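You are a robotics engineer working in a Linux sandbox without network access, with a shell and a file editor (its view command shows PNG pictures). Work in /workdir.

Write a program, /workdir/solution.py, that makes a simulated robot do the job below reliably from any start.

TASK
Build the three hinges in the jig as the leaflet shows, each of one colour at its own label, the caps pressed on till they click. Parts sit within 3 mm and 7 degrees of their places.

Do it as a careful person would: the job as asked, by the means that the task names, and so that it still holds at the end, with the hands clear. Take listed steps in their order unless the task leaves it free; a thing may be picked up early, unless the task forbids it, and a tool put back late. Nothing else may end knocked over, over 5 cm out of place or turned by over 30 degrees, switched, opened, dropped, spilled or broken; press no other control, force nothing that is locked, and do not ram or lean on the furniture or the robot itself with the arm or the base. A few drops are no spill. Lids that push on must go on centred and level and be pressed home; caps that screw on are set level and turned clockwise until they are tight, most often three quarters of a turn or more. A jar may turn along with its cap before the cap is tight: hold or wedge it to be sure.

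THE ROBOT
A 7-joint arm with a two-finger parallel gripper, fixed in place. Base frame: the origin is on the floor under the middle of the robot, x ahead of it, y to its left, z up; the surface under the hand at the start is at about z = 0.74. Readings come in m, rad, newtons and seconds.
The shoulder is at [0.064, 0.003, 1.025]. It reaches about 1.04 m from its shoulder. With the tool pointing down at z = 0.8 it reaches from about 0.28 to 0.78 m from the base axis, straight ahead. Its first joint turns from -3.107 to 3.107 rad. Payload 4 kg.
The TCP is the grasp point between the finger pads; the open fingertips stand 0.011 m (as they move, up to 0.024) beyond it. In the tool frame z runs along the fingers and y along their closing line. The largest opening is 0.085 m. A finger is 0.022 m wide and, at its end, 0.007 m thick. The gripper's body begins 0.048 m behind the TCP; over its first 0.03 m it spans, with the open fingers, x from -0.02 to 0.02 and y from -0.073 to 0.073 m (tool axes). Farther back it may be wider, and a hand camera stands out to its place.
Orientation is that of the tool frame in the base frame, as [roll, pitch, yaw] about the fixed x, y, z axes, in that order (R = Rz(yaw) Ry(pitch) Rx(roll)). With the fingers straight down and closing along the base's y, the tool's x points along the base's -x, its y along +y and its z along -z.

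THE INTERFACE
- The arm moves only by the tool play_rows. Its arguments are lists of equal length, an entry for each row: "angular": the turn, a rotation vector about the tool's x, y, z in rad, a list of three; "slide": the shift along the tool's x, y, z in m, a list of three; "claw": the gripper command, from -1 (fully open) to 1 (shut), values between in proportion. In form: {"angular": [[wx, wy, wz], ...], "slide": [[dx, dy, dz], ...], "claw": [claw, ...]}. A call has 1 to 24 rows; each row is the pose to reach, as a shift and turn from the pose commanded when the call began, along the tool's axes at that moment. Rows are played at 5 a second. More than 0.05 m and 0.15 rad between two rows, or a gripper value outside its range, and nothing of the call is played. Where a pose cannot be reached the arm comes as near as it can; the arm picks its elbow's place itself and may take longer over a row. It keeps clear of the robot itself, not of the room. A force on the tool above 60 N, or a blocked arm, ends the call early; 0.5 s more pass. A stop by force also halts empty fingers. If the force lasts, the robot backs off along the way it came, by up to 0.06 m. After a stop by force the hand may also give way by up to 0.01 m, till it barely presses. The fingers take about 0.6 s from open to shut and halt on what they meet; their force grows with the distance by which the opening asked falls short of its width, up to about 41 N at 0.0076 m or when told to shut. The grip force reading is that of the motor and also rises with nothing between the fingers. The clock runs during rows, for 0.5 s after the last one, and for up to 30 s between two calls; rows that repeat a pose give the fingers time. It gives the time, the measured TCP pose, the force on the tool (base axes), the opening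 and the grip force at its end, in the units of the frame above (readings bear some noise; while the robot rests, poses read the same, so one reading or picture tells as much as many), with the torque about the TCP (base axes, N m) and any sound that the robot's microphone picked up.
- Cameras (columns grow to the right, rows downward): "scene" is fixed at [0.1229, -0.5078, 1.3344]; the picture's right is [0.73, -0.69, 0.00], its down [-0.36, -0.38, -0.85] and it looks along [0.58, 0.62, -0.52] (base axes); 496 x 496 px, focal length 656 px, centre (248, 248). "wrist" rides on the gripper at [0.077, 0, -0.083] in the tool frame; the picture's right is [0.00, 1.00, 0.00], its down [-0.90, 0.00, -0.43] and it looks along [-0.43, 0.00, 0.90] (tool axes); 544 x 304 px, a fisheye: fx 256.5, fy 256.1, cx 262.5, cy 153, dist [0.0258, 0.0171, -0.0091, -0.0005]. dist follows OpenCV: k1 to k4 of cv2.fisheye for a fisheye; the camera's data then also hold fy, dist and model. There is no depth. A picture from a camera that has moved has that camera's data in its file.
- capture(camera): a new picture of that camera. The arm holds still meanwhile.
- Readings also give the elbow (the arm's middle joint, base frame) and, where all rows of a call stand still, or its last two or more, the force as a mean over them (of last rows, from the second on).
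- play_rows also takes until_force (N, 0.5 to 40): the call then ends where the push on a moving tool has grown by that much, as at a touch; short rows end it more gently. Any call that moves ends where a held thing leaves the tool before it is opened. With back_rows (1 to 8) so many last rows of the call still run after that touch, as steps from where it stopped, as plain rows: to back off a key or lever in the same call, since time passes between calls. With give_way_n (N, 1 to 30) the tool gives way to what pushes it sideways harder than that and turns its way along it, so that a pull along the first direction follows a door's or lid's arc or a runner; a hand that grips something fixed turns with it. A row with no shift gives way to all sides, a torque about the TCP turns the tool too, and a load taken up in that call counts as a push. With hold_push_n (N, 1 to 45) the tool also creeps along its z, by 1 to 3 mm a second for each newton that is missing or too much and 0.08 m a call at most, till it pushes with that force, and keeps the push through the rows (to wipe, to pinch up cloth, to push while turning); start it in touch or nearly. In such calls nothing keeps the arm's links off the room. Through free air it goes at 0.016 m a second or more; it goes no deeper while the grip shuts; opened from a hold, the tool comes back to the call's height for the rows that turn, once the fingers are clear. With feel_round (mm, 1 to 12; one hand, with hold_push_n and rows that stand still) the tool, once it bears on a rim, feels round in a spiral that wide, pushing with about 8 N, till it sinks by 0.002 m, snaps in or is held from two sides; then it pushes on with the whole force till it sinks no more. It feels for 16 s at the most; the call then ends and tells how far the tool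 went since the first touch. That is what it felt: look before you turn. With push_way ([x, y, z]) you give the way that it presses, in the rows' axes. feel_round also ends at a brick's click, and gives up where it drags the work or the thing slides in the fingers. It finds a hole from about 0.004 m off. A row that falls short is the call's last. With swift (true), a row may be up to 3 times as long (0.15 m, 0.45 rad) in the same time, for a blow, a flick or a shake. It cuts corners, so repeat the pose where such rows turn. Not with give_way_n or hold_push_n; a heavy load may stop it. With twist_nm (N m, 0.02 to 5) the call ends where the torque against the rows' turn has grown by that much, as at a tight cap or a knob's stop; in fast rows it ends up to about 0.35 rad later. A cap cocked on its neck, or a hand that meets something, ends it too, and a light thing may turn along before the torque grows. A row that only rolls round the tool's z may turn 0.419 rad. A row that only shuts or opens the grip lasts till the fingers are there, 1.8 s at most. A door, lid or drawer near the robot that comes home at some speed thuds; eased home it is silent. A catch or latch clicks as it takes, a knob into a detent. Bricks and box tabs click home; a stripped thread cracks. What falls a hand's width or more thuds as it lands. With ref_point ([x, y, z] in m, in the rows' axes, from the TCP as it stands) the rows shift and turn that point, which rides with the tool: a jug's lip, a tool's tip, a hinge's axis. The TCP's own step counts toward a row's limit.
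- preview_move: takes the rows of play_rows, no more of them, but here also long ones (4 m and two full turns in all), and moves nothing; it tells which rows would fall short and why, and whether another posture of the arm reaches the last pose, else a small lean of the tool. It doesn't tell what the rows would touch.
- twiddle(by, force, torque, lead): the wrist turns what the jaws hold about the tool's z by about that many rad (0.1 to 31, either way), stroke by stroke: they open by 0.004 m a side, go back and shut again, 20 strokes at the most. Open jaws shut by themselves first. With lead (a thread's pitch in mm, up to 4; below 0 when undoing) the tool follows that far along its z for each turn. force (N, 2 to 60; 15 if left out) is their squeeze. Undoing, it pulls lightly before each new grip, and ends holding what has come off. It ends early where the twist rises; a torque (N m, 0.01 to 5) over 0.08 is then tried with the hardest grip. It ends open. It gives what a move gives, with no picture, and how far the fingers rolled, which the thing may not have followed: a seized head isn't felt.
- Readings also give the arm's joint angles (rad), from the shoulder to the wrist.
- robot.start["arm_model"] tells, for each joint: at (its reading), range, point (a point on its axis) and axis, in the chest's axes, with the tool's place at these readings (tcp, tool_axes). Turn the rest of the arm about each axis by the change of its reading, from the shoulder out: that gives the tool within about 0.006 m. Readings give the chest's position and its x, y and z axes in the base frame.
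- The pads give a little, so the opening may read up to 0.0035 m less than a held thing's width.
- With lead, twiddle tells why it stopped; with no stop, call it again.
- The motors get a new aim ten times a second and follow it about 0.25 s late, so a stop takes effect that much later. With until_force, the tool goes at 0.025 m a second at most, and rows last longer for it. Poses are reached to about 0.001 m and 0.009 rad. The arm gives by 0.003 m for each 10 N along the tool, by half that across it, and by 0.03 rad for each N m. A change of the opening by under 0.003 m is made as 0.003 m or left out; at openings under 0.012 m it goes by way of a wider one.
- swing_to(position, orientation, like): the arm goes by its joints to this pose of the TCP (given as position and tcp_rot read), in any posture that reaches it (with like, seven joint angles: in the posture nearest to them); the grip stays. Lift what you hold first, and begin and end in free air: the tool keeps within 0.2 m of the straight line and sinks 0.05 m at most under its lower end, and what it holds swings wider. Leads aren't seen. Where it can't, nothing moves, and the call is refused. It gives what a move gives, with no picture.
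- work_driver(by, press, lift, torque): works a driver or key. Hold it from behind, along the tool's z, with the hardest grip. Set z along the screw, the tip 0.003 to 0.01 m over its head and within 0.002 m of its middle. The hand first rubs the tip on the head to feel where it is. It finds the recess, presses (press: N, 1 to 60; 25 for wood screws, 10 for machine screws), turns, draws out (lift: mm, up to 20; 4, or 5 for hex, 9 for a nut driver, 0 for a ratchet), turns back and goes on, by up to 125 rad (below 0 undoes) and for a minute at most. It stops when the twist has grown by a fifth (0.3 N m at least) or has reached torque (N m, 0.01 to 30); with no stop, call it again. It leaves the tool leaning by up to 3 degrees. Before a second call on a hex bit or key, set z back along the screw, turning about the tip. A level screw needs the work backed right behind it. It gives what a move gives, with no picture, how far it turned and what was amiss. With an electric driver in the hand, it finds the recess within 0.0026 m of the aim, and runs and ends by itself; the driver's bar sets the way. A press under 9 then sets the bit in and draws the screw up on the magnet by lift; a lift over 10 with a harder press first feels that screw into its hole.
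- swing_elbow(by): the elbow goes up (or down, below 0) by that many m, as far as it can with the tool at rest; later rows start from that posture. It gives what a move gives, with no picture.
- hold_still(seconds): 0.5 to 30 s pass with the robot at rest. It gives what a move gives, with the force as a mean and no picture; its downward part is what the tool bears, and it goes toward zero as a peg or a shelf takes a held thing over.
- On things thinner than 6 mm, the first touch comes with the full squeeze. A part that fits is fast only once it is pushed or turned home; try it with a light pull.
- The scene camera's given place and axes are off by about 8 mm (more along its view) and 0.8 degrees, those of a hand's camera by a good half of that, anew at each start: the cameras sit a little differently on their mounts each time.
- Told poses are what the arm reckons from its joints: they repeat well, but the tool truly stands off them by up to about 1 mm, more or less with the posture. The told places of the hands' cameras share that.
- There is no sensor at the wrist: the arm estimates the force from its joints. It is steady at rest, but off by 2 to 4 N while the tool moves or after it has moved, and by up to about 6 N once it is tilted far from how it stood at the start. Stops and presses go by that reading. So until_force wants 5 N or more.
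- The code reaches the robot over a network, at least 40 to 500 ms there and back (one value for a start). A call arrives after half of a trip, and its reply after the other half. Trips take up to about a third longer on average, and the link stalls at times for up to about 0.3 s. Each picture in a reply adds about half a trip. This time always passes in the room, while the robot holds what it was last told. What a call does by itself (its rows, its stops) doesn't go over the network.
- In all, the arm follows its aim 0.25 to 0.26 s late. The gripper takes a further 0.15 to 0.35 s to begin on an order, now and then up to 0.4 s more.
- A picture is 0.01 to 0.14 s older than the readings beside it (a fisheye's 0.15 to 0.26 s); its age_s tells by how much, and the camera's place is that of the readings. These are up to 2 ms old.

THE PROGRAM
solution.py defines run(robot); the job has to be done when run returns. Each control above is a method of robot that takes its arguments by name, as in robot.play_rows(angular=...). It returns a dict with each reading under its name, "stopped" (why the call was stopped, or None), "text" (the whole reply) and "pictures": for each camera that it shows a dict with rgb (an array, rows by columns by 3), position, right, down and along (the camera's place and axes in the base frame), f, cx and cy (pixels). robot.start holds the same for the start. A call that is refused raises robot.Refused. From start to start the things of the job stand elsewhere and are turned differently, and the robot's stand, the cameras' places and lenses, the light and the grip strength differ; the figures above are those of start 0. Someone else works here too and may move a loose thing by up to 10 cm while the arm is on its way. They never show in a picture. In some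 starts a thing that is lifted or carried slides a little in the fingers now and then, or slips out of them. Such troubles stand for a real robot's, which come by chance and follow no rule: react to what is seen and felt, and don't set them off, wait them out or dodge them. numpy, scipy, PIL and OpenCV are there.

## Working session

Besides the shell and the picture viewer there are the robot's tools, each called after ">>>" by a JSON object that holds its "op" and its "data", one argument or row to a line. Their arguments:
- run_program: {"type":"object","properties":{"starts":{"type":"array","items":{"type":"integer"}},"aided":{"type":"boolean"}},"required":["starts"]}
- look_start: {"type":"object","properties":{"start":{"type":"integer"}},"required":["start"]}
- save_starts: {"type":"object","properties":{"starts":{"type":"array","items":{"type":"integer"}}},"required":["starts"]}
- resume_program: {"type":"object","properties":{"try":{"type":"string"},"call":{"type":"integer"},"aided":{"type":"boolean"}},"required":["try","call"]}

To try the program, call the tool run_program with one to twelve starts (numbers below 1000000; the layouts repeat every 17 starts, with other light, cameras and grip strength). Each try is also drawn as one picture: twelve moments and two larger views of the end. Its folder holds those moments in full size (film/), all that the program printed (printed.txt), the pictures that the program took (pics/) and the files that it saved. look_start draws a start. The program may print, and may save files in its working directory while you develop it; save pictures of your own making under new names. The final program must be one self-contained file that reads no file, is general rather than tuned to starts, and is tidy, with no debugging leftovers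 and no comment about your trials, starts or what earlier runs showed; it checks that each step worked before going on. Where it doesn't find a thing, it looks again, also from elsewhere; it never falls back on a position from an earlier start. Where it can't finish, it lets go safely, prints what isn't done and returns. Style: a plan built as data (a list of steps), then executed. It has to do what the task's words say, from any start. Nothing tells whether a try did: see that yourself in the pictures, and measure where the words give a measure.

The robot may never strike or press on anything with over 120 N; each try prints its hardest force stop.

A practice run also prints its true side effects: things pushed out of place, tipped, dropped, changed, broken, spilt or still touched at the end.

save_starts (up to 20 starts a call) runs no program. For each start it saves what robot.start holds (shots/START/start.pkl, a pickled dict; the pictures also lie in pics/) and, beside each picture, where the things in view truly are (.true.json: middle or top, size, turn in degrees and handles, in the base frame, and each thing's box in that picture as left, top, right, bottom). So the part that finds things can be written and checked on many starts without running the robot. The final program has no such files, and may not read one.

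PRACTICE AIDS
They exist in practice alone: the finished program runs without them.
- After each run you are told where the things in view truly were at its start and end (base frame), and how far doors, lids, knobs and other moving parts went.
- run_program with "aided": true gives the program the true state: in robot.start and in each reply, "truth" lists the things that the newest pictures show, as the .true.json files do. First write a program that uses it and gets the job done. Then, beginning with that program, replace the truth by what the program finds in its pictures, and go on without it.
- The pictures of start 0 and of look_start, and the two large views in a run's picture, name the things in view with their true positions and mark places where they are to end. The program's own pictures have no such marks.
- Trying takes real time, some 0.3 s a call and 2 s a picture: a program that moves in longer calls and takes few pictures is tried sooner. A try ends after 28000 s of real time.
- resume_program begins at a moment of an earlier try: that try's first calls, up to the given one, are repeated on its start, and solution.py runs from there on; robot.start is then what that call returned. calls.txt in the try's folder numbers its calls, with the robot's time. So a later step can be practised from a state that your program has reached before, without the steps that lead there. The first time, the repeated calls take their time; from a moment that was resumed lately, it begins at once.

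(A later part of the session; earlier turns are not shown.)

```bash
cd /workdir && cat src/e_bench.py src/f_planner.py
```

```text
# ---------------------------------------------------------------- the bench

HINGES = range(len(POCKETS))
LEAVES = ('square leaf', 'round leaf')
COLOURED = LEAVES + ('cap',)
# The share of its edges that has to show. Shiny round parts mirror the floor and show few.
LEAST_SHARE = {'square leaf': 0.33, 'round leaf': 0.33, 'pin': 0.29, 'washer': 0.4, 'cap': 0.2, 'cap holder': 0.5}
LEAFLET_LEAN = turn('x', -0.47)
CLUTTER_HEIGHT = 35.0


def is_blue(red, green, blue):
    return (blue > 1.5 * red + 5) & (blue > 1.25 * green)


def is_green(red, green, blue):
    return (green > 1.3 * red + 5) & (green > 1.1 * blue)


def is_upright(thing):
    return thing.pose[2, 2] > math.cos(0.05)


def end_over_end(thing):
    middle = shift(z=thing.own_shape.middle[2])
    return thing.pose @ middle @ turn('x', PI) @ inv(middle)


def overlap(a, b):
    apart = norm(a.middle - b.middle)
    return apart < a.shape.radius + b.shape.radius and (
        apart < 11 or (a.distance(b.points()) < -0.3).mean() + (b.distance(a.points()) < -0.3).mean() > 0.04)


class Bench:
    """What is known of the things on the table."""

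    def __init__(self):
        self.board = self.jig = self.leaflet = None
        self.parts, self.holders, self.labels, self.clutter = [], [], [], np.zeros((0, 3))
        self.misses = []    # places where a part was expected, but a close look showed none

    @property
    def slabs(self):
        return [slab for slab in (self.board, self.jig) if slab]

    @property
    def scenery(self):
        return self.slabs[1:] + self.holders + self.parts

    @property
    def floors(self):
        """The heights of the table, the board and the jig."""
        return self.board.pose[2, 3] + np.array([-BOARD_THICKNESS, 0, JIG_HEIGHT])

    def floor(self, points):
        """The height of the floor under each of the points."""
        over = [(abs(moved(inv(slab.pose), points)[:, :2]) < slab.shape.bounds.high[:2]).all(1) for slab in self.slabs]
        return self.floors[np.sum(over, 0)]

    def placed(self, kind, hinge):
        return next((part for part in self.parts if part.placed and (part.kind, part.hinge) == (kind, hinge)), None)

    def remove(self, part):
        """The part is taken away; its holder stays."""
        self.parts.remove(part)
        if part.holder:
            self.holders.append(part.bare_holder())
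        part.holder = False

    def add(self, part, where, host):
        part.pose, part.holder = where, host in self.holders
        self.parts.append(part)
        if part.holder:
            self.holders.remove(host)

    def forget(self, part):
        self.parts.remove(part)
        self.misses.append(part.middle)

    def chart(self, views, margin, spacing):
        return Chart(views, self.board.pose, *self.board.shape.bounds.high[:2] + margin, spacing)

    def find_board(self, chart):
        """The board's frame has x along it and y away from the robot."""
        height = self.jig.pose[2, 3] if self.jig else TABLE_HEIGHT + BOARD_THICKNESS
        where, length, width = chart.rectangle(height, is_blue)
        if width < 100:
            raise Trouble('the board is not in sight')
        if where[:2, 1] @ where[:2, 3] < 0:
            where = where @ turn('z', PI)
        slab = Box((-length / 2, length / 2), (-width / 2, width / 2), (-BOARD_THICKNESS, 0))
        self.board = Thing('board', where, shape=Shape([slab], spacing=20))
        # Till the leaflet is seen, the hand keeps away from the back of the board.
        self.leaflet = Thing('leaflet', where @ shift(0, width / 2 + 15, -BOARD_THICKNESS) @ LEAFLET_LEAN)

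    def spot_jig(self, views):
        """The rough pose of the jig, which may be the wrong way round."""
        where, length, _ = self.chart(views, 20, 2).rectangle(self.floors[2], is_green)
        if not 270 < length < 330:
            raise Trouble('the jig is not in sight')
        return where @ shift(z=-JIG_HEIGHT)

    def find_jig(self, rough, views):
        """Fits the jig and the camera's mount together, and returns the mount."""
        trials = []
        for yaw in (0, PI):
            jig, trial_views = Thing('jig', rough @ turn('z', yaw)), [copy.copy(view) for view in views]
            mount = fit([jig], trial_views, [], LEVEL, (14, 12, 10, 8, 7, 6, 5, 4, 3, 2, 2, 1.5, 1.5), calibrate=True)
            trials.append((evidence(jig, trial_views, []).share, jig, mount))
        share, jig, mount = max(trials, key=lambda trial: trial[0])
        if share < 0.58:
            raise Trouble('the jig does not show clearly')
        self.jig = jig
        return mount

    def read_labels(self, views):
        swatch = lattice(np.arange(-18, 0, 2), np.arange(-29, -18, 2), [POCKET_DEPTH])
        swatches = [moved(self.jig.pose @ pocket, swatch) for pocket in POCKETS]
        self.labels = [paint(points, best_views(points[0], views, 4)) for points in swatches]

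    def find_surroundings(self, views):
        """Finds the leaflet, and marks whatever else stands on the table as clutter."""
        chart = self.chart(views, 150, 3)
        colours, seen = chart.blend(self.floors[0])
        local = moved(inv(self.board.pose), chart.places)
        beside, behind = (local[..., :2] - self.board.shape.bounds.high[:2]).transpose(2, 0, 1)
        outside = (abs(local[..., :2]) - self.board.shape.bounds.high[:2]).max(2)
        off_board = seen & (outside > 8)
        tint = np.log((colours + 1) / (np.median(colours[off_board & (outside < 50)], 0) + 1))
        bright = off_board & (tint[..., 0] > 0.27)
        odd = ndimage.binary_opening(bright | off_board & (np.ptp(tint, axis=2) > 0.3), iterations=2)
        self.clutter = chart.places[::3, ::3][odd[::3, ::3]] + self.floors[0] * UP

        sheet = chart.largest(bright & (behind > 0) & (behind < 110) & (outside == behind))
        if len(sheet):
            x, y, _ = moved(inv(self.board.pose), sheet).T
            left, right = sheet[(y + 0.12 * x).argmin()], sheet[(y - 0.12 * x).argmin()]
            foot = shift(*(left + right) / 2 + self.floors[0] * UP) @ turn('z', bearing(right - left))
            leaflet = Thing('leaflet', foot @ LEAFLET_LEAN)
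            fit([leaflet], views, [], (6, 6, 0.01, 0.03, 1e-4, 0.05), (6, 4, 3, 2, 1.5), foot)
            if norm(right - left) > 300 and angle_between(foot[:3, 0], self.board.pose[:3, 0]) < 0.15:
                self.leaflet = leaflet

    def besides(self, thing):
        return [other for other in self.scenery if other is not thing]

    def blots(self, thing, views):
        others = [other for other in self.holders + self.parts if norm(other.middle - thing.middle) > 11]
        return [Blot(view, thing.middle, others) for view in views]

    def refine(self, thing, views):
        """Fits a thing that rests on its floor. The yaw of a lying cap shows best in its silhouette."""
        if thing.kind == 'cap' and not is_upright(thing):
            fit_silhouette(thing, self.blots(thing, views))
        else:
            fit([thing], views, self.scenery, RESTING)

    def settle(self, part, views):
        """Fits a part that may lean, and tells its two ends apart."""
        if part.kind == 'cap':
            return self.refine(part, views)
        others = self.besides(part)
        for _ in range(2):
            guesses = [Thing(part.kind, where) for where in (part.pose, end_over_end(part))]
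            for guess in guesses:
                fit([guess], views, others, FREE, (8, 6, 5, 4, 3, 3, 2, 2, 1.5, 1.5))
            part.pose = max(guesses, key=lambda guess: evidence(guess, views, others).weight).pose
        gap = (part.points()[:, 2] - self.floor(part.points())).min()
        if abs(gap) < 3:
            part.pose = shift(z=-gap) @ part.pose

    def judge(self, thing, views):
        """The evidence for a thing, less what an empty holder or a long straight edge would explain."""
        found = evidence(thing, views, self.scenery)
        if thing.holder:
            bare = evidence(thing.bare_holder(), views, self.besides(thing))
            if bare.share > 0.6 and bare.weight > found.weight:
                return Evidence(0.0, 0.0)
        if thing.kind == 'cap':
            match = blot_match(thing, self.blots(thing, views))
            return Evidence(found.share + match - 0.7, found.weight + 200 * (match - 0.92))
        if thing.kind == 'pin' and abs(thing.pose[2, 2]) < 0.5:
            beyond = [Thing('pin', thing.pose @ shift(z=z)) for z in (-50, 50)]
            echo = max(0, *[evidence(other, views, self.scenery).share for other in beyond])
            return Evidence(found.share - echo, found.weight * (1 - echo / max(found.share, 0.1)))
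        return found

    def lacks(self, kind, holder=False):
        """Whether one more thing of the kind, and its holder too, can be on the bench."""
        kinds = [thing.kind for thing in self.parts + self.holders]
        kinds += [part.kind + ' holder' for part in self.parts if part.holder]
        return all(kinds.count(name) < len(HINGES) for name in [kind] + [kind + ' holder'] * holder)

    def is_vacant(self, thing):
        x, y, _ = moved(inv(self.leaflet.pose), thing.middle)
        on_leaflet = abs(x) < self.leaflet.shape.bounds.high[0] and y > -8
        return not on_leaflet and not any(overlap(thing, other) for other in self.holders + self.parts)

    def guesses(self, chart, rest, floors):
        """Things in this way of resting, at the likeliest places of the chart."""
        for floor in floors:
            shape = Thing(rest.kind, rest.pose, rest.holder).shape
            matches = sorted(chart.matches(shape, rest.pose, floor, rest.level, rest.turns), key=lambda m: -m[0])
            things = (Thing(rest.kind, where, rest.holder) for score, where in matches if score > 0.35)
            yield from itertools.islice((thing for thing in things if self.is_vacant(thing)
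                                         and (self.floor(thing.points()) == floor).mean() > 0.3), 14)

    def match_labels(self, kind):
        """Gives the loose parts of a kind the hinges whose labels they match, if they all match one."""
        loose = [part for part in self.parts if part.kind == kind and not part.placed]
        free = set(HINGES) - {part.hinge for part in self.parts if part.kind == kind and part.placed}
        gaps = {hinges: [colour_gap(part.paint, self.labels[hinge]) for part, hinge in zip(loose, hinges)]
                for hinges in itertools.permutations(free, len(loose))}
        best = min(gaps, key=lambda hinges: sum(gaps[hinges]))
        if max(gaps[best]) > 1.0:
            return False
        for part, hinge in zip(loose, best):
            part.hinge = hinge
        return True

    def accept(self, things, views, earlier=()):
        """Takes the best attested things as found, as long as their kind is lacking.

        What already shows in the earlier views is no part that has come there since.
        """
        verdicts = []
        for thing in things:
            share, weight = self.judge(thing, best_views(thing.middle, views, 4))
            misses = sum(norm(thing.middle - place) < 20 for place in self.misses)
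            if share > LEAST_SHARE[thing.kind] and (
                    misses or self.judge(thing, best_views(thing.middle, earlier, 4)).share < 0.65 * share):
                verdicts.append((weight - 20 * misses, thing))
        for _, thing in sorted(verdicts, key=lambda verdict: -verdict[0]):
            if self.lacks(thing.kind, thing.holder) and self.is_vacant(thing):
                thing.paint = paint(upper_side(thing), best_views(thing.middle, views, 4))
                group = self.holders if thing.kind.endswith('holder') else self.parts
                group.append(thing)
                if is_blue(*thing.paint) or is_green(*thing.paint) or (
                        thing.kind in COLOURED and not self.match_labels(thing.kind)):
                    group.pop()

    def find_parts(self, views, margin, earlier=()):
        """Keeps the parts that still show in their places, and searches for the others."""
        loose = [part for part in self.parts if not part.placed]
        self.parts = [part for part in self.parts if part.placed]
        self.accept(loose, views)

        chart, guesses = self.chart(views, margin, 1.3), []
        for rest in RESTS:
            if self.lacks(rest.kind, rest.holder):
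                guesses += self.guesses(chart, rest, self.floors[1:2] if rest.holder else self.floors)
        for thing in guesses:
            self.refine(thing, best_views(thing.middle, views, 4))
        self.accept(guesses, views, earlier)

        # A leaf may lean on an edge or on another part.
        top = shift(12, 0, LEAF_HEIGHT)
        leaning = [Thing(thing.kind, thing.pose @ top @ turn('y', lean) @ inv(top))
                   for thing in guesses if thing.kind in LEAVES and self.lacks(thing.kind) and self.is_vacant(thing)
                   for lean in ((-0.28, 0, 0.28) if is_upright(thing) else (0,))]
        for thing in leaning:
            fit([thing], best_views(thing.middle, views, 4), self.scenery, FREE, (7, 6, 5, 4, 4, 3, 3, 2, 1.5))
        self.accept(leaning, views, earlier)


# ---------------------------------------------------------------- planning

GAPE = 14.0         # how much wider than a part the fingers open
HOVER = 55.0        # how high above a grasp the hand stops to look
MARGIN = 4.0        # what the body of the hand keeps from things
SET_DOWN_COST = 3.0

# A pinch closes along the y axis of its frame, which is given in the part's frame.
Pinch = namedtuple('Pinch', 'frame width cost')
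# A grip is the tool's pose in the part's frame.
Grasp = namedtuple('Grasp', 'grip width cost')
# A place is where a part is let go: how deep it goes in, and into or onto which host.
Place = namedtuple('Place', 'pose depth host', defaults=(0.0, None))
Move = namedtuple('Move', 'cost grasp start place', defaults=(None, None, None))


def leaf_pinches(tip, height, slope):
    """Across the knuckle; from end to end; and lengthwise, for a leaf that stands or lies on either face."""
    middle, length, lengthwise = (tip - KNUCKLE) / 2, tip + KNUCKLE, turn('z', PI / 2)
    return ([Pinch(shift(z=27) @ turn('z', skew), 2 * KNUCKLE, abs(skew)) for skew in (0, -0.24, 0.24, -0.48, 0.48)]
            + [Pinch(shift(5, 0, LEAF_HEIGHT / 2) @ turn('x', PI / 2), LEAF_HEIGHT, 0.5),
               Pinch(shift(middle, 0, height) @ lengthwise, length, 1.0)]
            + [Pinch(turn('z', face * slope) @ shift(middle, -face * 4.8, height) @ lengthwise, length, 1.5)
               for face in (-1, 1)])


PINCHES = {
    'square leaf': leaf_pinches(44.8, 27, 0.147),
    'round leaf': leaf_pinches(39.7, 18, 0.169),
    'pin': [Pinch(shift(z=44), 7.8, 0)],
    'washer': [Pinch(shift(z=3.5), 17.6, 0)],
    'cap': [Pinch(shift(z=13.8), 17.5, 0)],
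}


@functools.cache
def hand_boxes(opening, margin):
    """The hand as arrays of low and high corners, all corners, and the margin that each box keeps."""
    boxes = fingers(opening) + HAND_BODY
    margins = np.array([0, 0] + [margin - 2.5] * 4 + [margin] * len(HAND_BODY))
    return (np.array([box.low for box in boxes]), np.array([box.high for box in boxes]),
            np.vstack([box.corners() for box in boxes]), margins)


def hand_gaps(points, opening, margin):
    """How far points, in the tool's frame, stay outside the hand and its margins."""
    lows, highs, _, margins = hand_boxes(round(opening, 1), margin)
    excess = np.maximum(lows - points[:, None], points[:, None] - highs)
    return (norm(np.maximum(excess, 0), axis=2) + np.minimum(excess.max(2), 0) - margins).min(1)


@functools.cache
def grasps_of(kind):
    """Every pinch from every side, with the part deep in the pads or near a corner of them."""
    return [Grasp(pinch.frame @ turn('y', angle) @ turn('z', flip) @ shift(aside, 0, depth - fingertip(pinch.width)),
                  pinch.width, pinch.cost + 2.5 / depth + 2 / (11 - abs(aside)))
            for pinch, angle, flip, depth, aside in itertools.product(
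                PINCHES[kind], np.linspace(0, 2 * PI, 44, endpoint=False), (0, PI), (2.5, 4.5, 7, 10), (0, -4, 4, -8, 8))]


def yaws(where, count):
    return [where @ turn('z', yaw) for yaw in np.linspace(0, 2 * PI, count, endpoint=False)]


class Space:
    """The room that the hand has on the bench, leaving out the part that it handles."""

    def __init__(self, bench, handled=None, margin=MARGIN):
        self.bench, self.margin = bench, margin
        clouds = [(moved(slab.pose, slab.shape.bounds.edges(None, 4)[:, :3]), 0.5) for slab in bench.slabs]
        clouds += [(thing.points(), 0.7 if thing.placed else 2.5) for thing in bench.parts if thing is not handled]
        clouds += [(holder.points(), 0.7) for holder in bench.holders]
        if handled and handled.holder:
            clouds.append((handled.bare_holder().points(), 0.7))
        clutter = bench.clutter
        for part in bench.parts:
            clutter = clutter[norm((clutter - part.middle)[:, :2], axis=1) > part.shape.radius + 25]
        clouds += [(bench.leaflet.points(), 8.0), (clutter + CLUTTER_HEIGHT * UP, 8.0), (clutter + 15 * UP, 8.0)]
        self.points = np.vstack([points for points, _ in clouds])
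        self.halos = np.concatenate([np.full(len(points), halo) for points, halo in clouds])

    def crowding(self, tool, opening):
        """0 where the hand is well clear, up to 1 where it only just fits, and infinite where it does not."""
        _, _, corners, margins = hand_boxes(round(opening, 1), self.margin)
        corners = moved(tool, corners)
        if (corners[:, 2] - np.repeat(margins, 8) < self.bench.floor(corners) - 0.4).any():
            return math.inf
        points = moved(inv(tool), self.points)
        near = (abs(points[:, 0] - 18) < 98) & (abs(points[:, 1]) < 93) & (points[:, 2] < 45)
        gaps = hand_gaps(points[near], opening, self.margin) - self.halos[near]
        if gaps.min(initial=1) < 0:
            return math.inf
        return 1 - gaps[self.halos[near] > 1].min(initial=10) / 10

    def lets_pass(self, tool, opening, load=None):
        """Whether the hand, with some play, and the thing that it carries are clear of everything."""
        if load:
            points = load.points()
            near = norm(self.points - load.middle, axis=1) < load.shape.radius + 20
            if (points[:, 2] < self.bench.floor(points) + 8).any() or (load.distance(self.points[near]) < 8).any():
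                return False
        return self.crowding(tool, opening) < 0.7 and self.crowding(shift(z=-10) @ tool, opening) < math.inf

    def free_spots(self, near, count):
        """Level spots with much room around them, at an easy reach."""
        length, width, _ = self.bench.board.shape.bounds.high
        spots = moved(self.bench.board.pose, lattice(np.arange(-length, length, 20), np.arange(-width - 70, width, 20), [0]))
        spots[:, 2] = self.bench.floor(spots)
        tree = KDTree(self.points[:, :2])
        room, tall_room = tree.query(spots[:, :2])[0], KDTree(self.points[self.halos > 0.6, :2]).query(spots[:, :2])[0]
        costs = (abs(norm(spots[:, :2], axis=1) - 520) + 0.1 * norm(spots - near, axis=1) - np.minimum(tall_room, 150)
                 + 1e3 * (room < 45) + 1e3 * (spots[:, 2] > self.bench.floors[1]))
        chosen = []
        for spot in spots[costs.argsort()]:
            if all(norm(spot - other) > 90 for other in chosen):
                chosen.append(spot)
        return [shift(*spot) for spot in chosen[:count]]


class Station:
    """The ways to hold a part at one of some places, worked out as they are asked for."""

    def __init__(self, planner, places, care=1.0):
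        self.planner, self.places, self.known = planner, places, {}
        upward = np.einsum('pi,gij->gpj', [place.pose[2] for place in places], planner.grips)
        pitch, roll = np.arccos(np.clip(-upward[..., 2], -1, 1)), abs(upward[..., 1])
        self.bounds = np.where((pitch < 1.1) & (roll < 0.35), care * pitch ** 2 + 20 * roll ** 2, math.inf)

    def best(self, index):
        """The least cost of a grasp here, and the place for it."""
        if index not in self.known:
            self.known[index] = self.work_out(self.planner.grasps[index], self.bounds[index])
        return self.known[index]

    def work_out(self, grasp, bounds):
        arm, space = self.planner.arm, self.planner.space
        options = [(bound + arm.strain(place.pose @ grasp.grip), place)
                   for bound, place in zip(bounds, self.places) if bound < math.inf]
        best = math.inf, None
        for cost, place in sorted(options, key=lambda option: option[0]):
            tool, wide = place.pose @ grasp.grip, grasp.width + GAPE
            for lift, opening in ((0, grasp.width), (0, wide), (HOVER / 2, wide), (HOVER, wide)):
                if cost < best[0]:
                    cost += space.crowding(shift(z=lift) @ tool, opening) / 2
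            if cost < best[0] and arm.joints(shift(z=HOVER) @ tool) is not None:
                best = cost, place
        return best


class Planner:
    """Finds the next move of a part: to its seat, or else to where it can be gripped anew."""

    def __init__(self, arm, bench, part, margin):
        self.arm, self.bench, self.part, self.space = arm, bench, part, Space(bench, part, margin)
        self.grasps = grasps_of(part.kind)
        self.grips = np.array([grasp.grip for grasp in self.grasps])
        self.costs = np.array([grasp.cost for grasp in self.grasps])

    def alike(self, place):
        """The places that are the same to the part: a turned part may face any way."""
        return [place._replace(pose=where) for where in yaws(place.pose, 1 if self.part.kind in LEAVES else 24)]

    def fits_in_hand(self, grasp):
        return hand_gaps(moved(inv(grasp.grip), self.part.own_shape.skin), grasp.width + 0.8, 2.5).min() > 0

    def link(self, start, end, limit=math.inf):
        """The cheapest move from one station to another."""
        leaving, arriving = self.costs + start.bounds.min(1), end.bounds.min(1)
        best = Move(limit)
        for index in (leaving + arriving).argsort():
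            if leaving[index] + arriving[index] >= best.cost:
                break
            cost, source = start.best(index)
            cost += self.costs[index]
            if cost + arriving[index] < best.cost:
                extra, place = end.best(index)
                if cost + extra < best.cost and self.fits_in_hand(self.grasps[index]):
                    best = Move(cost + extra, self.grasps[index], source.pose, place)
        return best

    def set_downs(self):
        """Where the part can be stood up, and where it can be laid down."""
        kind = self.part.kind
        spots = [where for spot in self.space.free_spots(self.part.middle, 2) for where in yaws(spot, 12)]
        stands = [Place(spot) for spot in spots]
        if kind in ('pin', 'cap'):
            stands = [Place(holder.pose, holder.shape.bounds.high[2], holder)
                      for holder in self.bench.holders if holder.kind == kind + ' holder']
        lying = [Thing(kind, spot @ rest.pose) for rest in RESTS for spot in spots
                 if rest.kind == kind and rest.pose[2, 2] < 0.5]
        return [stands, [Place(where) for thing in lying for where in (thing.pose, end_over_end(thing))]]

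    def next_move(self, seat):
        """A part that stands heads for its seat; a fallen one is stood up first."""
        poses = [self.part.pose] + [end_over_end(self.part)] * (self.part.kind == 'pin' and not self.part.holder)
        start = Station(self, [place for where in poses for place in self.alike(Place(where))])
        stands = is_upright(self.part)
        goals, *detours = filter(None, [[seat] if stands else [], *self.set_downs()])
        onward = Station(self, [other for place in goals for other in self.alike(place)], care=4 if stands else 1)
        best = self.link(start, onward)
        for count, places in enumerate(detours, 1):
            toll = count * SET_DOWN_COST
            if best.cost < toll + 1:
                break
            for place in places:
                halt = Station(self, self.alike(place))
                first = self.link(start, halt, best.cost - toll)
                second = self.link(halt, onward, best.cost - toll - first.cost) if first.grasp else first
                if second.grasp:
                    best = first._replace(cost=first.cost + second.cost + toll)
            onward = Station(self, [other for place in places for other in self.alike(place)])
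        return best


def plan_move(arm, bench, part, seat=None):
    for margin in (MARGIN, MARGIN / 2, 0):
        move = Planner(arm, bench, part, margin).next_move(seat)
        if move.grasp:
            return move
    raise Trouble(f'the hand finds no way to take the {part.kind}')
```

```bash
cd /workdir && cat src/g_job.py dev/debug.py
```

```text
# ---------------------------------------------------------------- the job

# Where each kind of part sits over the floor of its pocket, how far it slides to
# get there, on which kind of part, and from how high above that it is let go.
Seat = namedtuple('Seat', 'pose depth host drop')
SEATS = {
    'square leaf': Seat(shift(), 12.0, None, 0.0),
    'pin': Seat(shift(z=14), 22.0, 'square leaf', 0.0),
    'washer': Seat(shift(z=36), 31.0, 'pin', 3.5),
    'round leaf': Seat(shift(z=41) @ turn('z', PI), 26.0, 'pin', 0.0),
    'cap': Seat(shift(z=70.3), 6.7, 'round leaf', 0.0),
}

# The rounds of the camera over the board: the lines that it follows, its heading
# against the board's y axis, and how far around the board it searches.
Sweep = namedtuple('Sweep', 'lines heading margin')
SWEEPS = [Sweep((-130, 50), 0.0, 110), Sweep((-240, -70, 90), 0.6, 200), Sweep((-280, -130, 20, 120), -0.6, 250)]
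TRUE_ENOUGH = 0.06      # how far a leaf may be turned from its place
TAPS = 5                # how often the part is tapped on a rim before the camera looks again
STRAIGHT_DOWN = 0.44    # the pitch of the hand at which its camera looks straight down
DETOURS = [(0, 0), (30, 0), (60, 0), (60, 50), (100, 0), (100, 70), (140, 40), (140, 140), (180, 240)]


class Builder:
    """Carries out the steps of the plan. A step that does not work raises Trouble."""

    def __init__(self, robot):
        self.robot, self.arm, self.bench = robot, Arm(robot), Bench()
        self.mount = None                       # how the camera sits, once that is measured
        self.first_views = []                   # the bench as it was at the start
        self.held = self.grip = None            # the part in the hand, and the tool's pose in its frame

    # ------------------------------------------------ moving and looking

    def carried(self, tool):
        return self.held and Thing(self.held.kind, tool @ inv(self.grip))

    def check_hold(self):
        if self.held and self.arm.opening < 4:
            kind, self.held = self.held.kind, None
            raise Trouble(f'the {kind} slipped out of the hand')

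    def expect(self, arrived, complaint):
        """Raises Trouble if the part has left the hand or a move has not arrived."""
        if self.held and not arrived:
            self.arm.rest()
        self.check_hold()
        if not arrived:
            raise Trouble(complaint)

    def way_to(self, goal):
        """Stretches of a path in joint space, raised and drawn in as far as it takes to be clear."""
        arm, space = self.arm, Space(self.bench, self.held)

        def stretch(a, b):
            return lambda t: arm.tool_at(a + t * (b - a))

        def blocked(path):
            count = math.ceil(norm(path(1)[:3, 3] - path(0)[:3, 3]) / 12) + 8
            return sum(not space.lets_pass(tool, arm.opening, self.carried(tool))
                       for tool in map(path, np.linspace(0, 1, count)))

        ways = []
        for lift, pull in DETOURS:
            raised = [shift(*-pull * unit(end[:3, 3] * (1, 1, 0)) + lift * UP) @ end for end in (arm.aim, goal)]
            stops = [arm.joints(arm.aim, PI)] + [arm.joints(tool, 0.15) for tool in raised + [goal]]
            if all(stop is not None for stop in stops):
                paths = [stretch(a, b) for a, b in zip(stops, stops[1:]) if norm(a - b) > 1e-4]
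                ways.append((sum(map(blocked, paths)), paths))
                if not ways[-1][0]:
                    break
        return min(ways, key=lambda way: way[0], default=(0, None))

    def travel(self, goal):
        tight, paths = self.way_to(goal)
        self.expect(paths is not None, 'there is no way for the hand')
        for path in paths:
            self.expect(self.arm.follow(path, 30, **({'until_force': 2 * TOUCH} if tight else {})),
                        'the arm was stopped on its way')
        self.arm.lift_elbow()

    def look(self):
        self.expect(self.arm.rest(), 'the arm does not come to rest')
        picture = self.robot.capture(camera='wrist')['pictures']['wrist']
        return self.view_of(picture, self.arm.opening)

    def view_of(self, picture, opening):
        return View(picture, np.eye(4), opening, 6) if self.mount is None else View(picture, self.mount, opening, 1.5)

    def look_at(self, target, distance, heading, pitch):
        """Takes a picture of the target, with the hand as near to this heading and pitch as it can be."""
        sight, options, space = (pointing(heading, pitch) @ CAMERA)[:3, 2], [], Space(self.bench)
        for swerve, tilt, back in itertools.product(np.radians(range(-180, 180, 15)), np.radians(range(-25, 60, 10)), (0, 50)):
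            camera = pointing(heading + swerve, tilt) @ CAMERA
            tool = shift(*target - (distance + back) * camera[:3, 2] - camera[:3, 3]) @ pointing(heading + swerve, tilt)
            options.append((4 * angle_between(camera[:3, 2], sight) + abs(swerve) + back / 50 + self.arm.strain(tool), tool))
        for cost, tool in sorted(options, key=lambda option: option[0]):
            if cost < math.inf and space.lets_pass(shift(z=-10) @ tool, self.arm.opening):
                self.travel(tool)
                return [self.look()]
        return []

    @property
    def outward(self):
        return bearing(self.bench.board.pose[:3, 1])

    @property
    def home(self):
        shoulder = self.arm.shoulder
        return shift(*shoulder) @ turn('z', bearing(self.bench.board.pose[:3, 3] - shoulder)) @ shift(420) @ pointing(0, 0)

    def sweep(self, sweep):
        self.arm.grip(WIDEST)
        length = self.bench.board.shape.bounds.high[0] + sweep.margin - 175
        xs, views = spread(-length, length, 160), []
        for y in sweep.lines:
            for x in xs:
                views += self.look_at(moved(self.bench.board.pose, (x, y, 0)), 280, self.outward + sweep.heading, STRAIGHT_DOWN)
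            xs = xs[::-1]
        return views

    # ------------------------------------------------ finding things

    def survey(self):
        """Finds the board, the jig and the parts, and measures how the camera sits on the hand."""
        bench = self.bench
        scene = self.robot.capture(camera='scene') if bench.board else self.robot.start
        bench.find_board(Chart([View(scene['pictures']['scene'])], shift(400), 700, 1100, 4))
        self.arm.swing(self.home)
        views = self.sweep(SWEEPS[0])
        bench.find_board(bench.chart(views, 140, 2))

        rough = bench.spot_jig(views)
        target = (moved(rough, JIG_HEIGHT * UP) + moved(bench.board.pose, (0, -70, 10))) / 2
        close = [view for heading, pitch in ((1, 0.1), (2.1, -0.1), (-1, 0.1), (-2.1, -0.1), (0, 0.7))
                 for view in self.look_at(target, 215, self.outward + heading, pitch)]
        self.mount = bench.find_jig(rough, close + best_views(target, views, 2))

        views, close = ([self.view_of(view.picture, WIDEST) for view in group] for group in (views, close))
        bench.find_board(bench.chart(views, 140, 2))
        bench.read_labels(views + close)
        bench.find_surroundings(views)
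        bench.find_parts(views + close, SWEEPS[0].margin)
        for part in bench.parts:
            part.trusted = True
        if not any(map(bench.lacks, SEATS)):
            self.first_views = views

    def find(self, kind, hinge):
        """The loose part for a hinge. If it is not known, the camera goes further and further round."""
        for sweep in [None] + SWEEPS:
            if sweep:
                earlier = self.first_views if sweep is not SWEEPS[-1] else []
                self.bench.find_parts(self.sweep(sweep), sweep.margin, earlier)
            loose = [part for part in self.bench.parts if part.kind == kind and not part.placed and part.hinge in (None, hinge)]
            if loose:
                return min(loose, key=lambda part: part.hinge is None)
        raise Trouble(f'no {kind} is to be found')

    def confirm(self, part, views, strictness=1.0):
        if self.bench.judge(part, views).share < strictness * LEAST_SHARE[part.kind]:
            self.bench.forget(part)
            raise Trouble(f'the {part.kind} is not where it should be')

    def inspect(self, part):
        """Takes a close look at a part from above and from two sides."""
        side = bearing(part.pose[:3, 1 if abs(part.pose[2, 2]) > 0.7 else 2])
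        views = [view for heading, pitch in ((self.outward, STRAIGHT_DOWN), (side, -0.25), (side + PI, -0.25))
                 for view in self.look_at(part.middle, 175, heading, pitch)]
        self.bench.settle(part, views)
        self.confirm(part, views)
        part.trusted = True

    def locate(self, part, view):
        if part.kind != 'cap' or is_upright(part):
            align(part, [view], self.bench.scenery, (4, 4, 0, 0, 0, 0.09 * (part.kind in LEAVES)))
            fit([part], [view], self.bench.scenery, RESTING, (3, 3, 2, 2, 1.5))
        self.confirm(part, [view], 0.8)

    def measure_grip(self, view):
        """Sees how the part sits between the fingers: nearly as it was taken, unless it has clearly slipped."""
        view = View(view.picture, self.mount, self.arm.opening, 0.3)
        kept, slipped = self.carried(view.tool), self.carried(view.tool)
        pads = view.tool @ shift(z=fingertip(self.arm.opening) - 5)
        pivot = 0.18 * (kept.shape.radius > 20)      # the tilt of a short part does not show
        swivel = 0.27 * (kept.kind in LEAVES)
        align(slipped, [view], [], (0, 0, 9, 0, pivot, swivel), pads)
        fit([slipped], [view], [], (1, 0.5, 3, 0.01, 0.006 + pivot / 2, 0.02 + swivel / 2), (4, 3, 2, 2, 1.5), pads)
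        fit([kept], [view], [], (0.6, 0.4, 0.2, 0.005, 0.006, 0.02), (3, 2, 2, 1.5), pads)
        has_slipped = evidence(slipped, [view], []).share > evidence(kept, [view], []).share + 0.12
        self.grip = inv((slipped if has_slipped else kept).pose) @ view.tool

    def aim_at(self, place, view):
        """The place, shifted to where the picture shows the mouth or the tip of its host."""
        if place.host is None:
            return place.pose
        host, others = copy.copy(place.host), self.bench.besides(place.host)
        mouth, lean = place.pose @ shift(z=place.depth), 0.02 if host.placed else 1e-4
        fit([host], [view], others, (1.5, 1.5, 0.01, lean, lean, 0.02), (4, 3, 2, 1.5), mouth)
        return shift(*moved(host.pose @ inv(place.host.pose), mouth[:3, 3]) - mouth[:3, 3]) @ place.pose

    def is_seated(self, part):
        """Looks whether a part that has been let go is down on its seat and faces the right way."""
        view, scenery = self.look(), self.bench.scenery
        upright, base = part.pose, shift(*part.pose[:3, 3])
        align(part, [view], scenery, (0, 0, 6, 0, 0, 0.18 * (part.kind in LEAVES)), base)
        fit([part], [view], scenery, (0.4, 0.4, 1, 0.02, 0.02, 0.05), (3, 2, 2, 1.5), base)
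        error = untwist(inv(upright) @ part.pose)
        self.confirm(part, [view], 0.45)
        if error[2] < 2.5 and abs(error[5]) < TRUE_ENOUGH:
            part.pose = shift(z=-error[2]) @ part.pose
            return True
        return False

    # ------------------------------------------------ handling parts

    def take_hold(self, part, grasp):
        arm = self.arm
        self.travel(shift(z=HOVER) @ part.pose @ grasp.grip)
        arm.grip(grasp.width + GAPE)
        view = self.look()
        self.locate(part, view)

        goal = part.pose @ grasp.grip @ inv(view.tool) @ arm.at
        arm.steer(goal, fingertip(grasp.width) * UP, (HOVER - 10, 12, 4, 0))
        if norm(arm.at[:3, 3] - goal[:3, 3]) < 3:
            arm.grip(0)
        if abs(arm.opening - grasp.width) > 4:
            self.bench.forget(part)
            raise Trouble(f'the fingers did not get hold of the {part.kind}')
        off_goal = (inv(goal) @ arm.at)[:3, 3]
        self.held, self.grip = part, grasp.grip @ shift(*off_goal * (1, 0, 1))      # the pads centre it along y

    def pick(self, part, move):
        part.pose = move.start
        self.take_hold(part, move.grasp)
        self.bench.remove(part)
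        self.expect(self.arm.rise(HOVER), f'the {part.kind} does not come free')

    def aim_over(self, place):
        """Brings the held part near its place, and returns the tool's pose that will seat it."""
        tool = place.pose @ self.grip
        aside = unit(tool[:3, 0] * (1, 1, 0)) * -14 + unit(tool[:3, 1] * (1, 1, 0)) * 10
        self.travel(shift(*aside + (place.depth + 18) * UP) @ tool)
        view = self.look()
        self.measure_grip(view)
        return self.aim_at(place, view) @ self.grip @ inv(view.tool) @ self.arm.at

    def lower_into(self, place):
        """Slides the held part down. Where it meets a rim, it taps on along a spiral."""
        arm, spiral = self.arm, itertools.count(1)
        for _ in range(4):
            goal, foot = self.aim_over(place), inv(self.grip)[:3, 3]
            heights = place.depth + np.array([14, 9, 5, 2])
            for k in [0, *itertools.islice(spiral, TAPS - 1)]:
                aside = turn('z', bearing(goal[:3, 0]))[:3, :2] @ (0.7 * math.cos(2.4 * k), 0.45 * math.sin(2.4 * k))
                if arm.steer(shift(*aside * math.sqrt(k)) @ goal, foot, heights):
                    arm.slide(shift(z=-place.depth - 3) @ arm.aim, 2, until_force=TOUCH)
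                self.check_hold()
                left = (moved(arm.at, foot) - moved(goal, foot))[2]
                if not place.host or left < max(0.55 * place.depth, 3):
                    return
                heights = max(left, place.depth) + np.array([4, 2])
            self.expect(arm.rise(12), f'the {self.held.kind} is stuck')
        raise Trouble(f'the {self.held.kind} does not go in')

    def let_go(self):
        self.held = None
        self.arm.grip(max(self.arm.opening, 8) + GAPE)
        self.arm.rise(HOVER)

    def seat(self, kind, hinge):
        seat = SEATS[kind]
        host = self.bench.placed(seat.host, hinge) if seat.host else self.bench.jig
        where = shift(z=seat.drop) @ self.bench.jig.pose @ POCKETS[hinge] @ seat.pose
        if seat.host:
            where[:2, 3] = moved(host.pose, host.shape.bounds.high[2] * UP)[:2]
        return Place(where, seat.depth - seat.drop, host)

    def carry(self, part, seat=None):
        """Moves a part one stage on its way, and tells whether that has brought it home."""
        if not is_upright(part) or not (part.trusted or part.holder):
            self.inspect(part)
        move, clicks = plan_move(self.arm, self.bench, part, seat), self.arm.clicks
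        self.pick(part, move)
        self.lower_into(move.place)
        on_hinge = bool(seat) and move.place.host is seat.host
        if on_hinge and part.kind == 'cap' and self.arm.clicks == clicks:
            self.arm.press_till_click()
        self.let_go()
        self.bench.add(part, shift(z=-SEATS[part.kind].drop * on_hinge) @ move.place.pose, move.place.host)
        return on_hinge and (self.arm.clicks > clicks if part.kind == 'cap' else self.is_seated(part))

    def stand_up_fallen(self):
        """Fallen parts are easier to get at while the jig is empty. What fails now is tried again in its turn."""
        for part in [part for part in self.bench.parts if not is_upright(part)]:
            try:
                for _ in range(2):
                    if not is_upright(part):
                        self.carry(part)
            except Trouble as trouble:
                print(f'left for later: {trouble}')
                self.recover()

    def mount_part(self, kind, hinge):
        """Puts a part on its hinge, by way of set-downs where it needs another grip."""
        for _ in range(5):
            part = self.find(kind, hinge)
            part.hinge = hinge
            if self.carry(part, self.seat(kind, hinge)):
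                part.placed = True
                return
        raise Trouble(f'the {kind} could not be brought home')

    def set_down(self):
        """Lowers what the hand holds on a free spot, as it hangs."""
        arm, lowest = self.arm, self.carried(self.arm.aim).points()[:, 2].min()
        spot, = Space(self.bench).free_spots(arm.aim[:3, 3], 1)
        over = shift(z=arm.aim[2, 3] - lowest + 30) @ pose(arm.aim[:3, :3])
        self.travel(min((where @ over for where in yaws(spot, 24)), key=arm.strain))
        arm.slide(shift(z=-33) @ arm.aim, 5, until_force=TOUCH)

    def recover(self):
        """Empties the hand and gets it clear of the bench."""
        with contextlib.suppress(Trouble, self.robot.Refused):
            if self.held:
                self.set_down()
        self.let_go()

    def withdraw(self):
        self.travel(self.home)


Step = namedtuple('Step', 'name action arguments')
PLAN = [
    Step('survey the bench', Builder.survey, ()),
    Step('stand fallen parts up', Builder.stand_up_fallen, ()),
    *[Step(f'put the {kind} on hinge {hinge + 1}', Builder.mount_part, (kind, hinge))
      for kind in SEATS for hinge in HINGES],
    Step('take the hand away', Builder.withdraw, ()),
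]
ATTEMPTS = 6


def run(robot):
    builder = Builder(robot)
    for index, step in enumerate(PLAN):
        for _ in range(ATTEMPTS):
            try:
                step.action(builder, *step.arguments)
                break
            except (Trouble, robot.Refused) as trouble:
                print(f'{step.name}: {trouble}')
                builder.recover()
        else:
            print('Not done:', '; '.join(step.name for step in PLAN[index:]))
            return
    print('The three hinges are built.')


import pickle as _pk, traceback as _tb, time as _time
np.set_printoptions(suppress=True, precision=2, linewidth=200)
_LOG = []; _F = None; _R = None
def _say(*a):
    print('[%d]' % _R.n, *a, file=_F, flush=True)
class _Spy:
    def __init__(s, robot): s.robot, s.start, s.Refused, s.n, s.truth = robot, robot.start, robot.Refused, 0, None
    def __getattr__(s, name):
        f = getattr(s.robot, name)
        def call(**k):
            r = f(**k); s.n += 1
            if r.get('pictures'): s.truth = r.get('truth')
            extra = [l for l in r['text'].split('\n') if any(w in l for w in ('heard', 'reach', 'short', 'stopped', 'left', 'felt', 'slip'))]
            if (extra or r.get('stopped')) and name != 'swing_elbow': _say('   ', 'touch' if 'changed by as much' in r['text'] else [e[:90] for e in extra] or r.get('stopped'), (1e3 * np.array(r.get('position', 0))).round(1))
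            _LOG.append(dict(n=s.n, call=name, args=k, reply={a: b for a, b in r.items() if a != 'pictures'}))
            return r
        return call
def _wrap(cls, name, after=None, before=None):
    f = getattr(cls, name)
    def g(self, *a, **k):
        pre = before(self, *a) if before else None
        try: r = f(self, *a, **k)
        except Trouble as e:
            _say('TROUBLE in', name, e); raise
        if after: after(self, r, pre, *a)
        return r
    setattr(cls, name, g)
def _d(a, b): return untwist(inv(a) @ b) * [1, 1, 1, 1e3, 1e3, 1e3]
def _true(part):
    if not _R.truth: return ''
    m = moved(part.pose, part.own_shape.middle)
    ts = [t for t in _R.truth if part.kind.split()[0] in t['name'] and 'centre' in t]
    if not ts: return ''
    t = min(ts, key=lambda t: norm(np.array(t['centre']) * 1e3 - m))
    return 'off %s tilt %s/%.0f' % ((m - np.array(t['centre']) * 1e3).round(1), t.get('tilt'), math.degrees(angle_between(part.pose[:3, 2], UP)))
def _desc(T): return 'r%.0f p%.0f h%.0f' % (norm(T[:2, 3]), math.degrees(math.atan2(T[2, 0], -T[2, 2])), math.degrees(bearing(T[:3, 0])))
def _keep(tag, b, view, **k):
    _LOG.append(dict(n=_R.n, tag=tag, picture=view.picture, mount=b.mount, opening=b.arm.opening, at=b.arm.at,
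                     things=[(t.kind, t.pose, t.holder) for t in b.bench.scenery], **k))
def _a_look(b, v, pre): b._view = v; _keep('look', b, v)
_wrap(Builder, 'look', _a_look)
def _plain(t): return dict(kind=t.kind, pose=t.pose, holder=t.holder, paint=t.paint, hinge=t.hinge, placed=t.placed, trusted=t.trusted)
def _state(b):
    n = b.bench
    return dict(n=_R.n, mount=b.mount, aim=b.arm.aim, claw=b.arm.claw, board=(n.board.pose, n.board.shape.bounds.low, n.board.shape.bounds.high), jig=n.jig.pose, leaflet=n.leaflet.pose,
                parts=[_plain(t) for t in n.parts], holders=[_plain(t) for t in n.holders], labels=n.labels, clutter=n.clutter.astype(np.float32), model=_R.start.get('arm_model'))
def _a_survey(b, r, pre):
    _say('mount', _d(np.eye(4), b.mount), 'parts', len(b.bench.parts), 'holders', len(b.bench.holders))
_wrap(Builder, 'survey', _a_survey)
_wrap(Bench, 'find_parts', lambda b, r, pre, *a: _say('found', len(b.parts), [(p.kind, p.hinge, p.middle.round().tolist()) for p in b.parts if not p.placed and not any(p is q for q in pre)] if pre else ''), lambda b, *a: list(b.parts))
def _b_mount(b, kind, hinge):
    _say('=====', kind, hinge); _LOG.append(dict(n=_R.n, tag='state', step=(kind, hinge), state=_state(b)))
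_wrap(Builder, 'mount_part', None, _b_mount)
_wrap(Builder, 'stand_up_fallen', None, lambda b: _b_mount(b, 'fallen', -1))
_wrap(Builder, 'carry')
_wrap(Builder, 'pick', lambda b, r, pre, part, m: _say('picked w %.1f' % b.arm.opening, 'grip change', _d(m.grasp.grip, b.grip)),
      lambda b, part, m: _say('plan c%.1f g%.1f w%.0f' % (m.cost, m.grasp.cost, m.grasp.width), _desc(m.start @ m.grasp.grip), '->', _desc(m.place.pose @ m.grasp.grip), m.place.host and m.place.host.kind))
def _a_locate(b, r, pre, part, v):
    _say('locate', (part.pose[:3, 3] - pre[:3, 3]), 'e%.2f' % b.bench.judge(part, [v]).share, _true(part)); _keep('locate', b, v, part=(part.kind, part.pose, part.holder), prior=pre)
_wrap(Builder, 'locate', _a_locate, lambda b, part, v: part.pose)
_wrap(Builder, 'inspect')
def _a_settle(n, r, pre, part, views):
    o = Thing(part.kind, end_over_end(part))
    _say('inspect', part.kind, 'flip' * bool(pre[:3, 2] @ part.pose[:3, 2] < 0), 'e%.2f' % n.judge(part, views).share, 'w %.0f/%.0f' % (evidence(part, views, n.besides(part)).weight, evidence(o, views, n.besides(part)).weight), _true(part))
    _LOG.append(dict(n=_R.n, tag='settle', prior=pre, part=(part.kind, part.pose), views=len(views)))
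_wrap(Bench, 'settle', _a_settle, lambda n, part, views: part.pose)
def _a_grip(b, r, pre, v):
    foot = inv(b.grip)[:3, 3] - inv(pre)[:3, 3]
    _say('in hand foot', foot, 'turn', untwist(inv(b.grip) @ pre)[3:] * 1e3, 'e%.2f' % evidence(b.carried(v.tool), [v], []).share, _true(b.carried(v.tool))); _keep('grip', b, v, part=(b.held.kind, v.tool @ inv(b.grip), False), prior=v.tool @ inv(pre))
_wrap(Builder, 'measure_grip', _a_grip, lambda b, v: b.grip)
def _a_aim(b, r, pre, place, v):
    b._goal = r @ b.grip @ inv(v.tool) @ b.arm.at; _say('host shift', r[:3, 3] - place.pose[:3, 3], 'goal', b._goal[:3, 3]); _keep('host', b, v, goal=r, prior=place.pose, host=place.host and (place.host.kind, place.host.pose))
_wrap(Builder, 'aim_at', _a_aim)
def _a_lower(b, goal, pre, place):
    goal = b._goal
    foot = inv(b.grip)[:3, 3]
    _say('lowered: foot off', moved(b.arm.at, foot) - moved(goal, foot), 'force', b.arm.force, 'w %.1f' % b.arm.opening)
_wrap(Builder, 'lower_into', _a_lower)
_wrap(Arm, 'press_till_click', lambda a, r, pre: _say('press', a.clicks, 'moved', a.at[:3, 3] - pre[0][:3, 3], 'peak', max([o['reply']['force'][2] for o in _LOG if 'reply' in o and o['n'] > pre[1]] or [0]), 'force', a.force), lambda a: (a.at, _R.n))
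def _a_check(b, r, pre, part):
    _say('seat', r, _d(pre, part.pose), 'e%.2f' % evidence(part, [b._view], b.bench.scenery).share, _true(part)); _keep('seat', b, b._view, part=(part.kind, part.pose, False), prior=pre)
_wrap(Builder, 'is_seated', _a_check, lambda b, part: part.pose)
_wrap(Builder, 'way_to', lambda b, r, pre, g: r[0] and _say('TIGHT way', r[0], _desc(b.arm.aim), _desc(g)))
PLAN = [s._replace(action=getattr(Builder, s.action.__name__)) if s.action.__name__ != 'g' else s for s in PLAN]
_run = run
def run(robot):
    global _F, _R
    _F = open('trace.txt', 'w'); _R = _Spy(robot); t0 = _time.time()
    try: _run(_R)
    except Exception: _say(_tb.format_exc()); print('CRASH', _tb.format_exc()[-300:])
    finally:
        _say('real time', _time.time() - t0); _pk.dump(_LOG, open('log.pkl', 'wb'))
```

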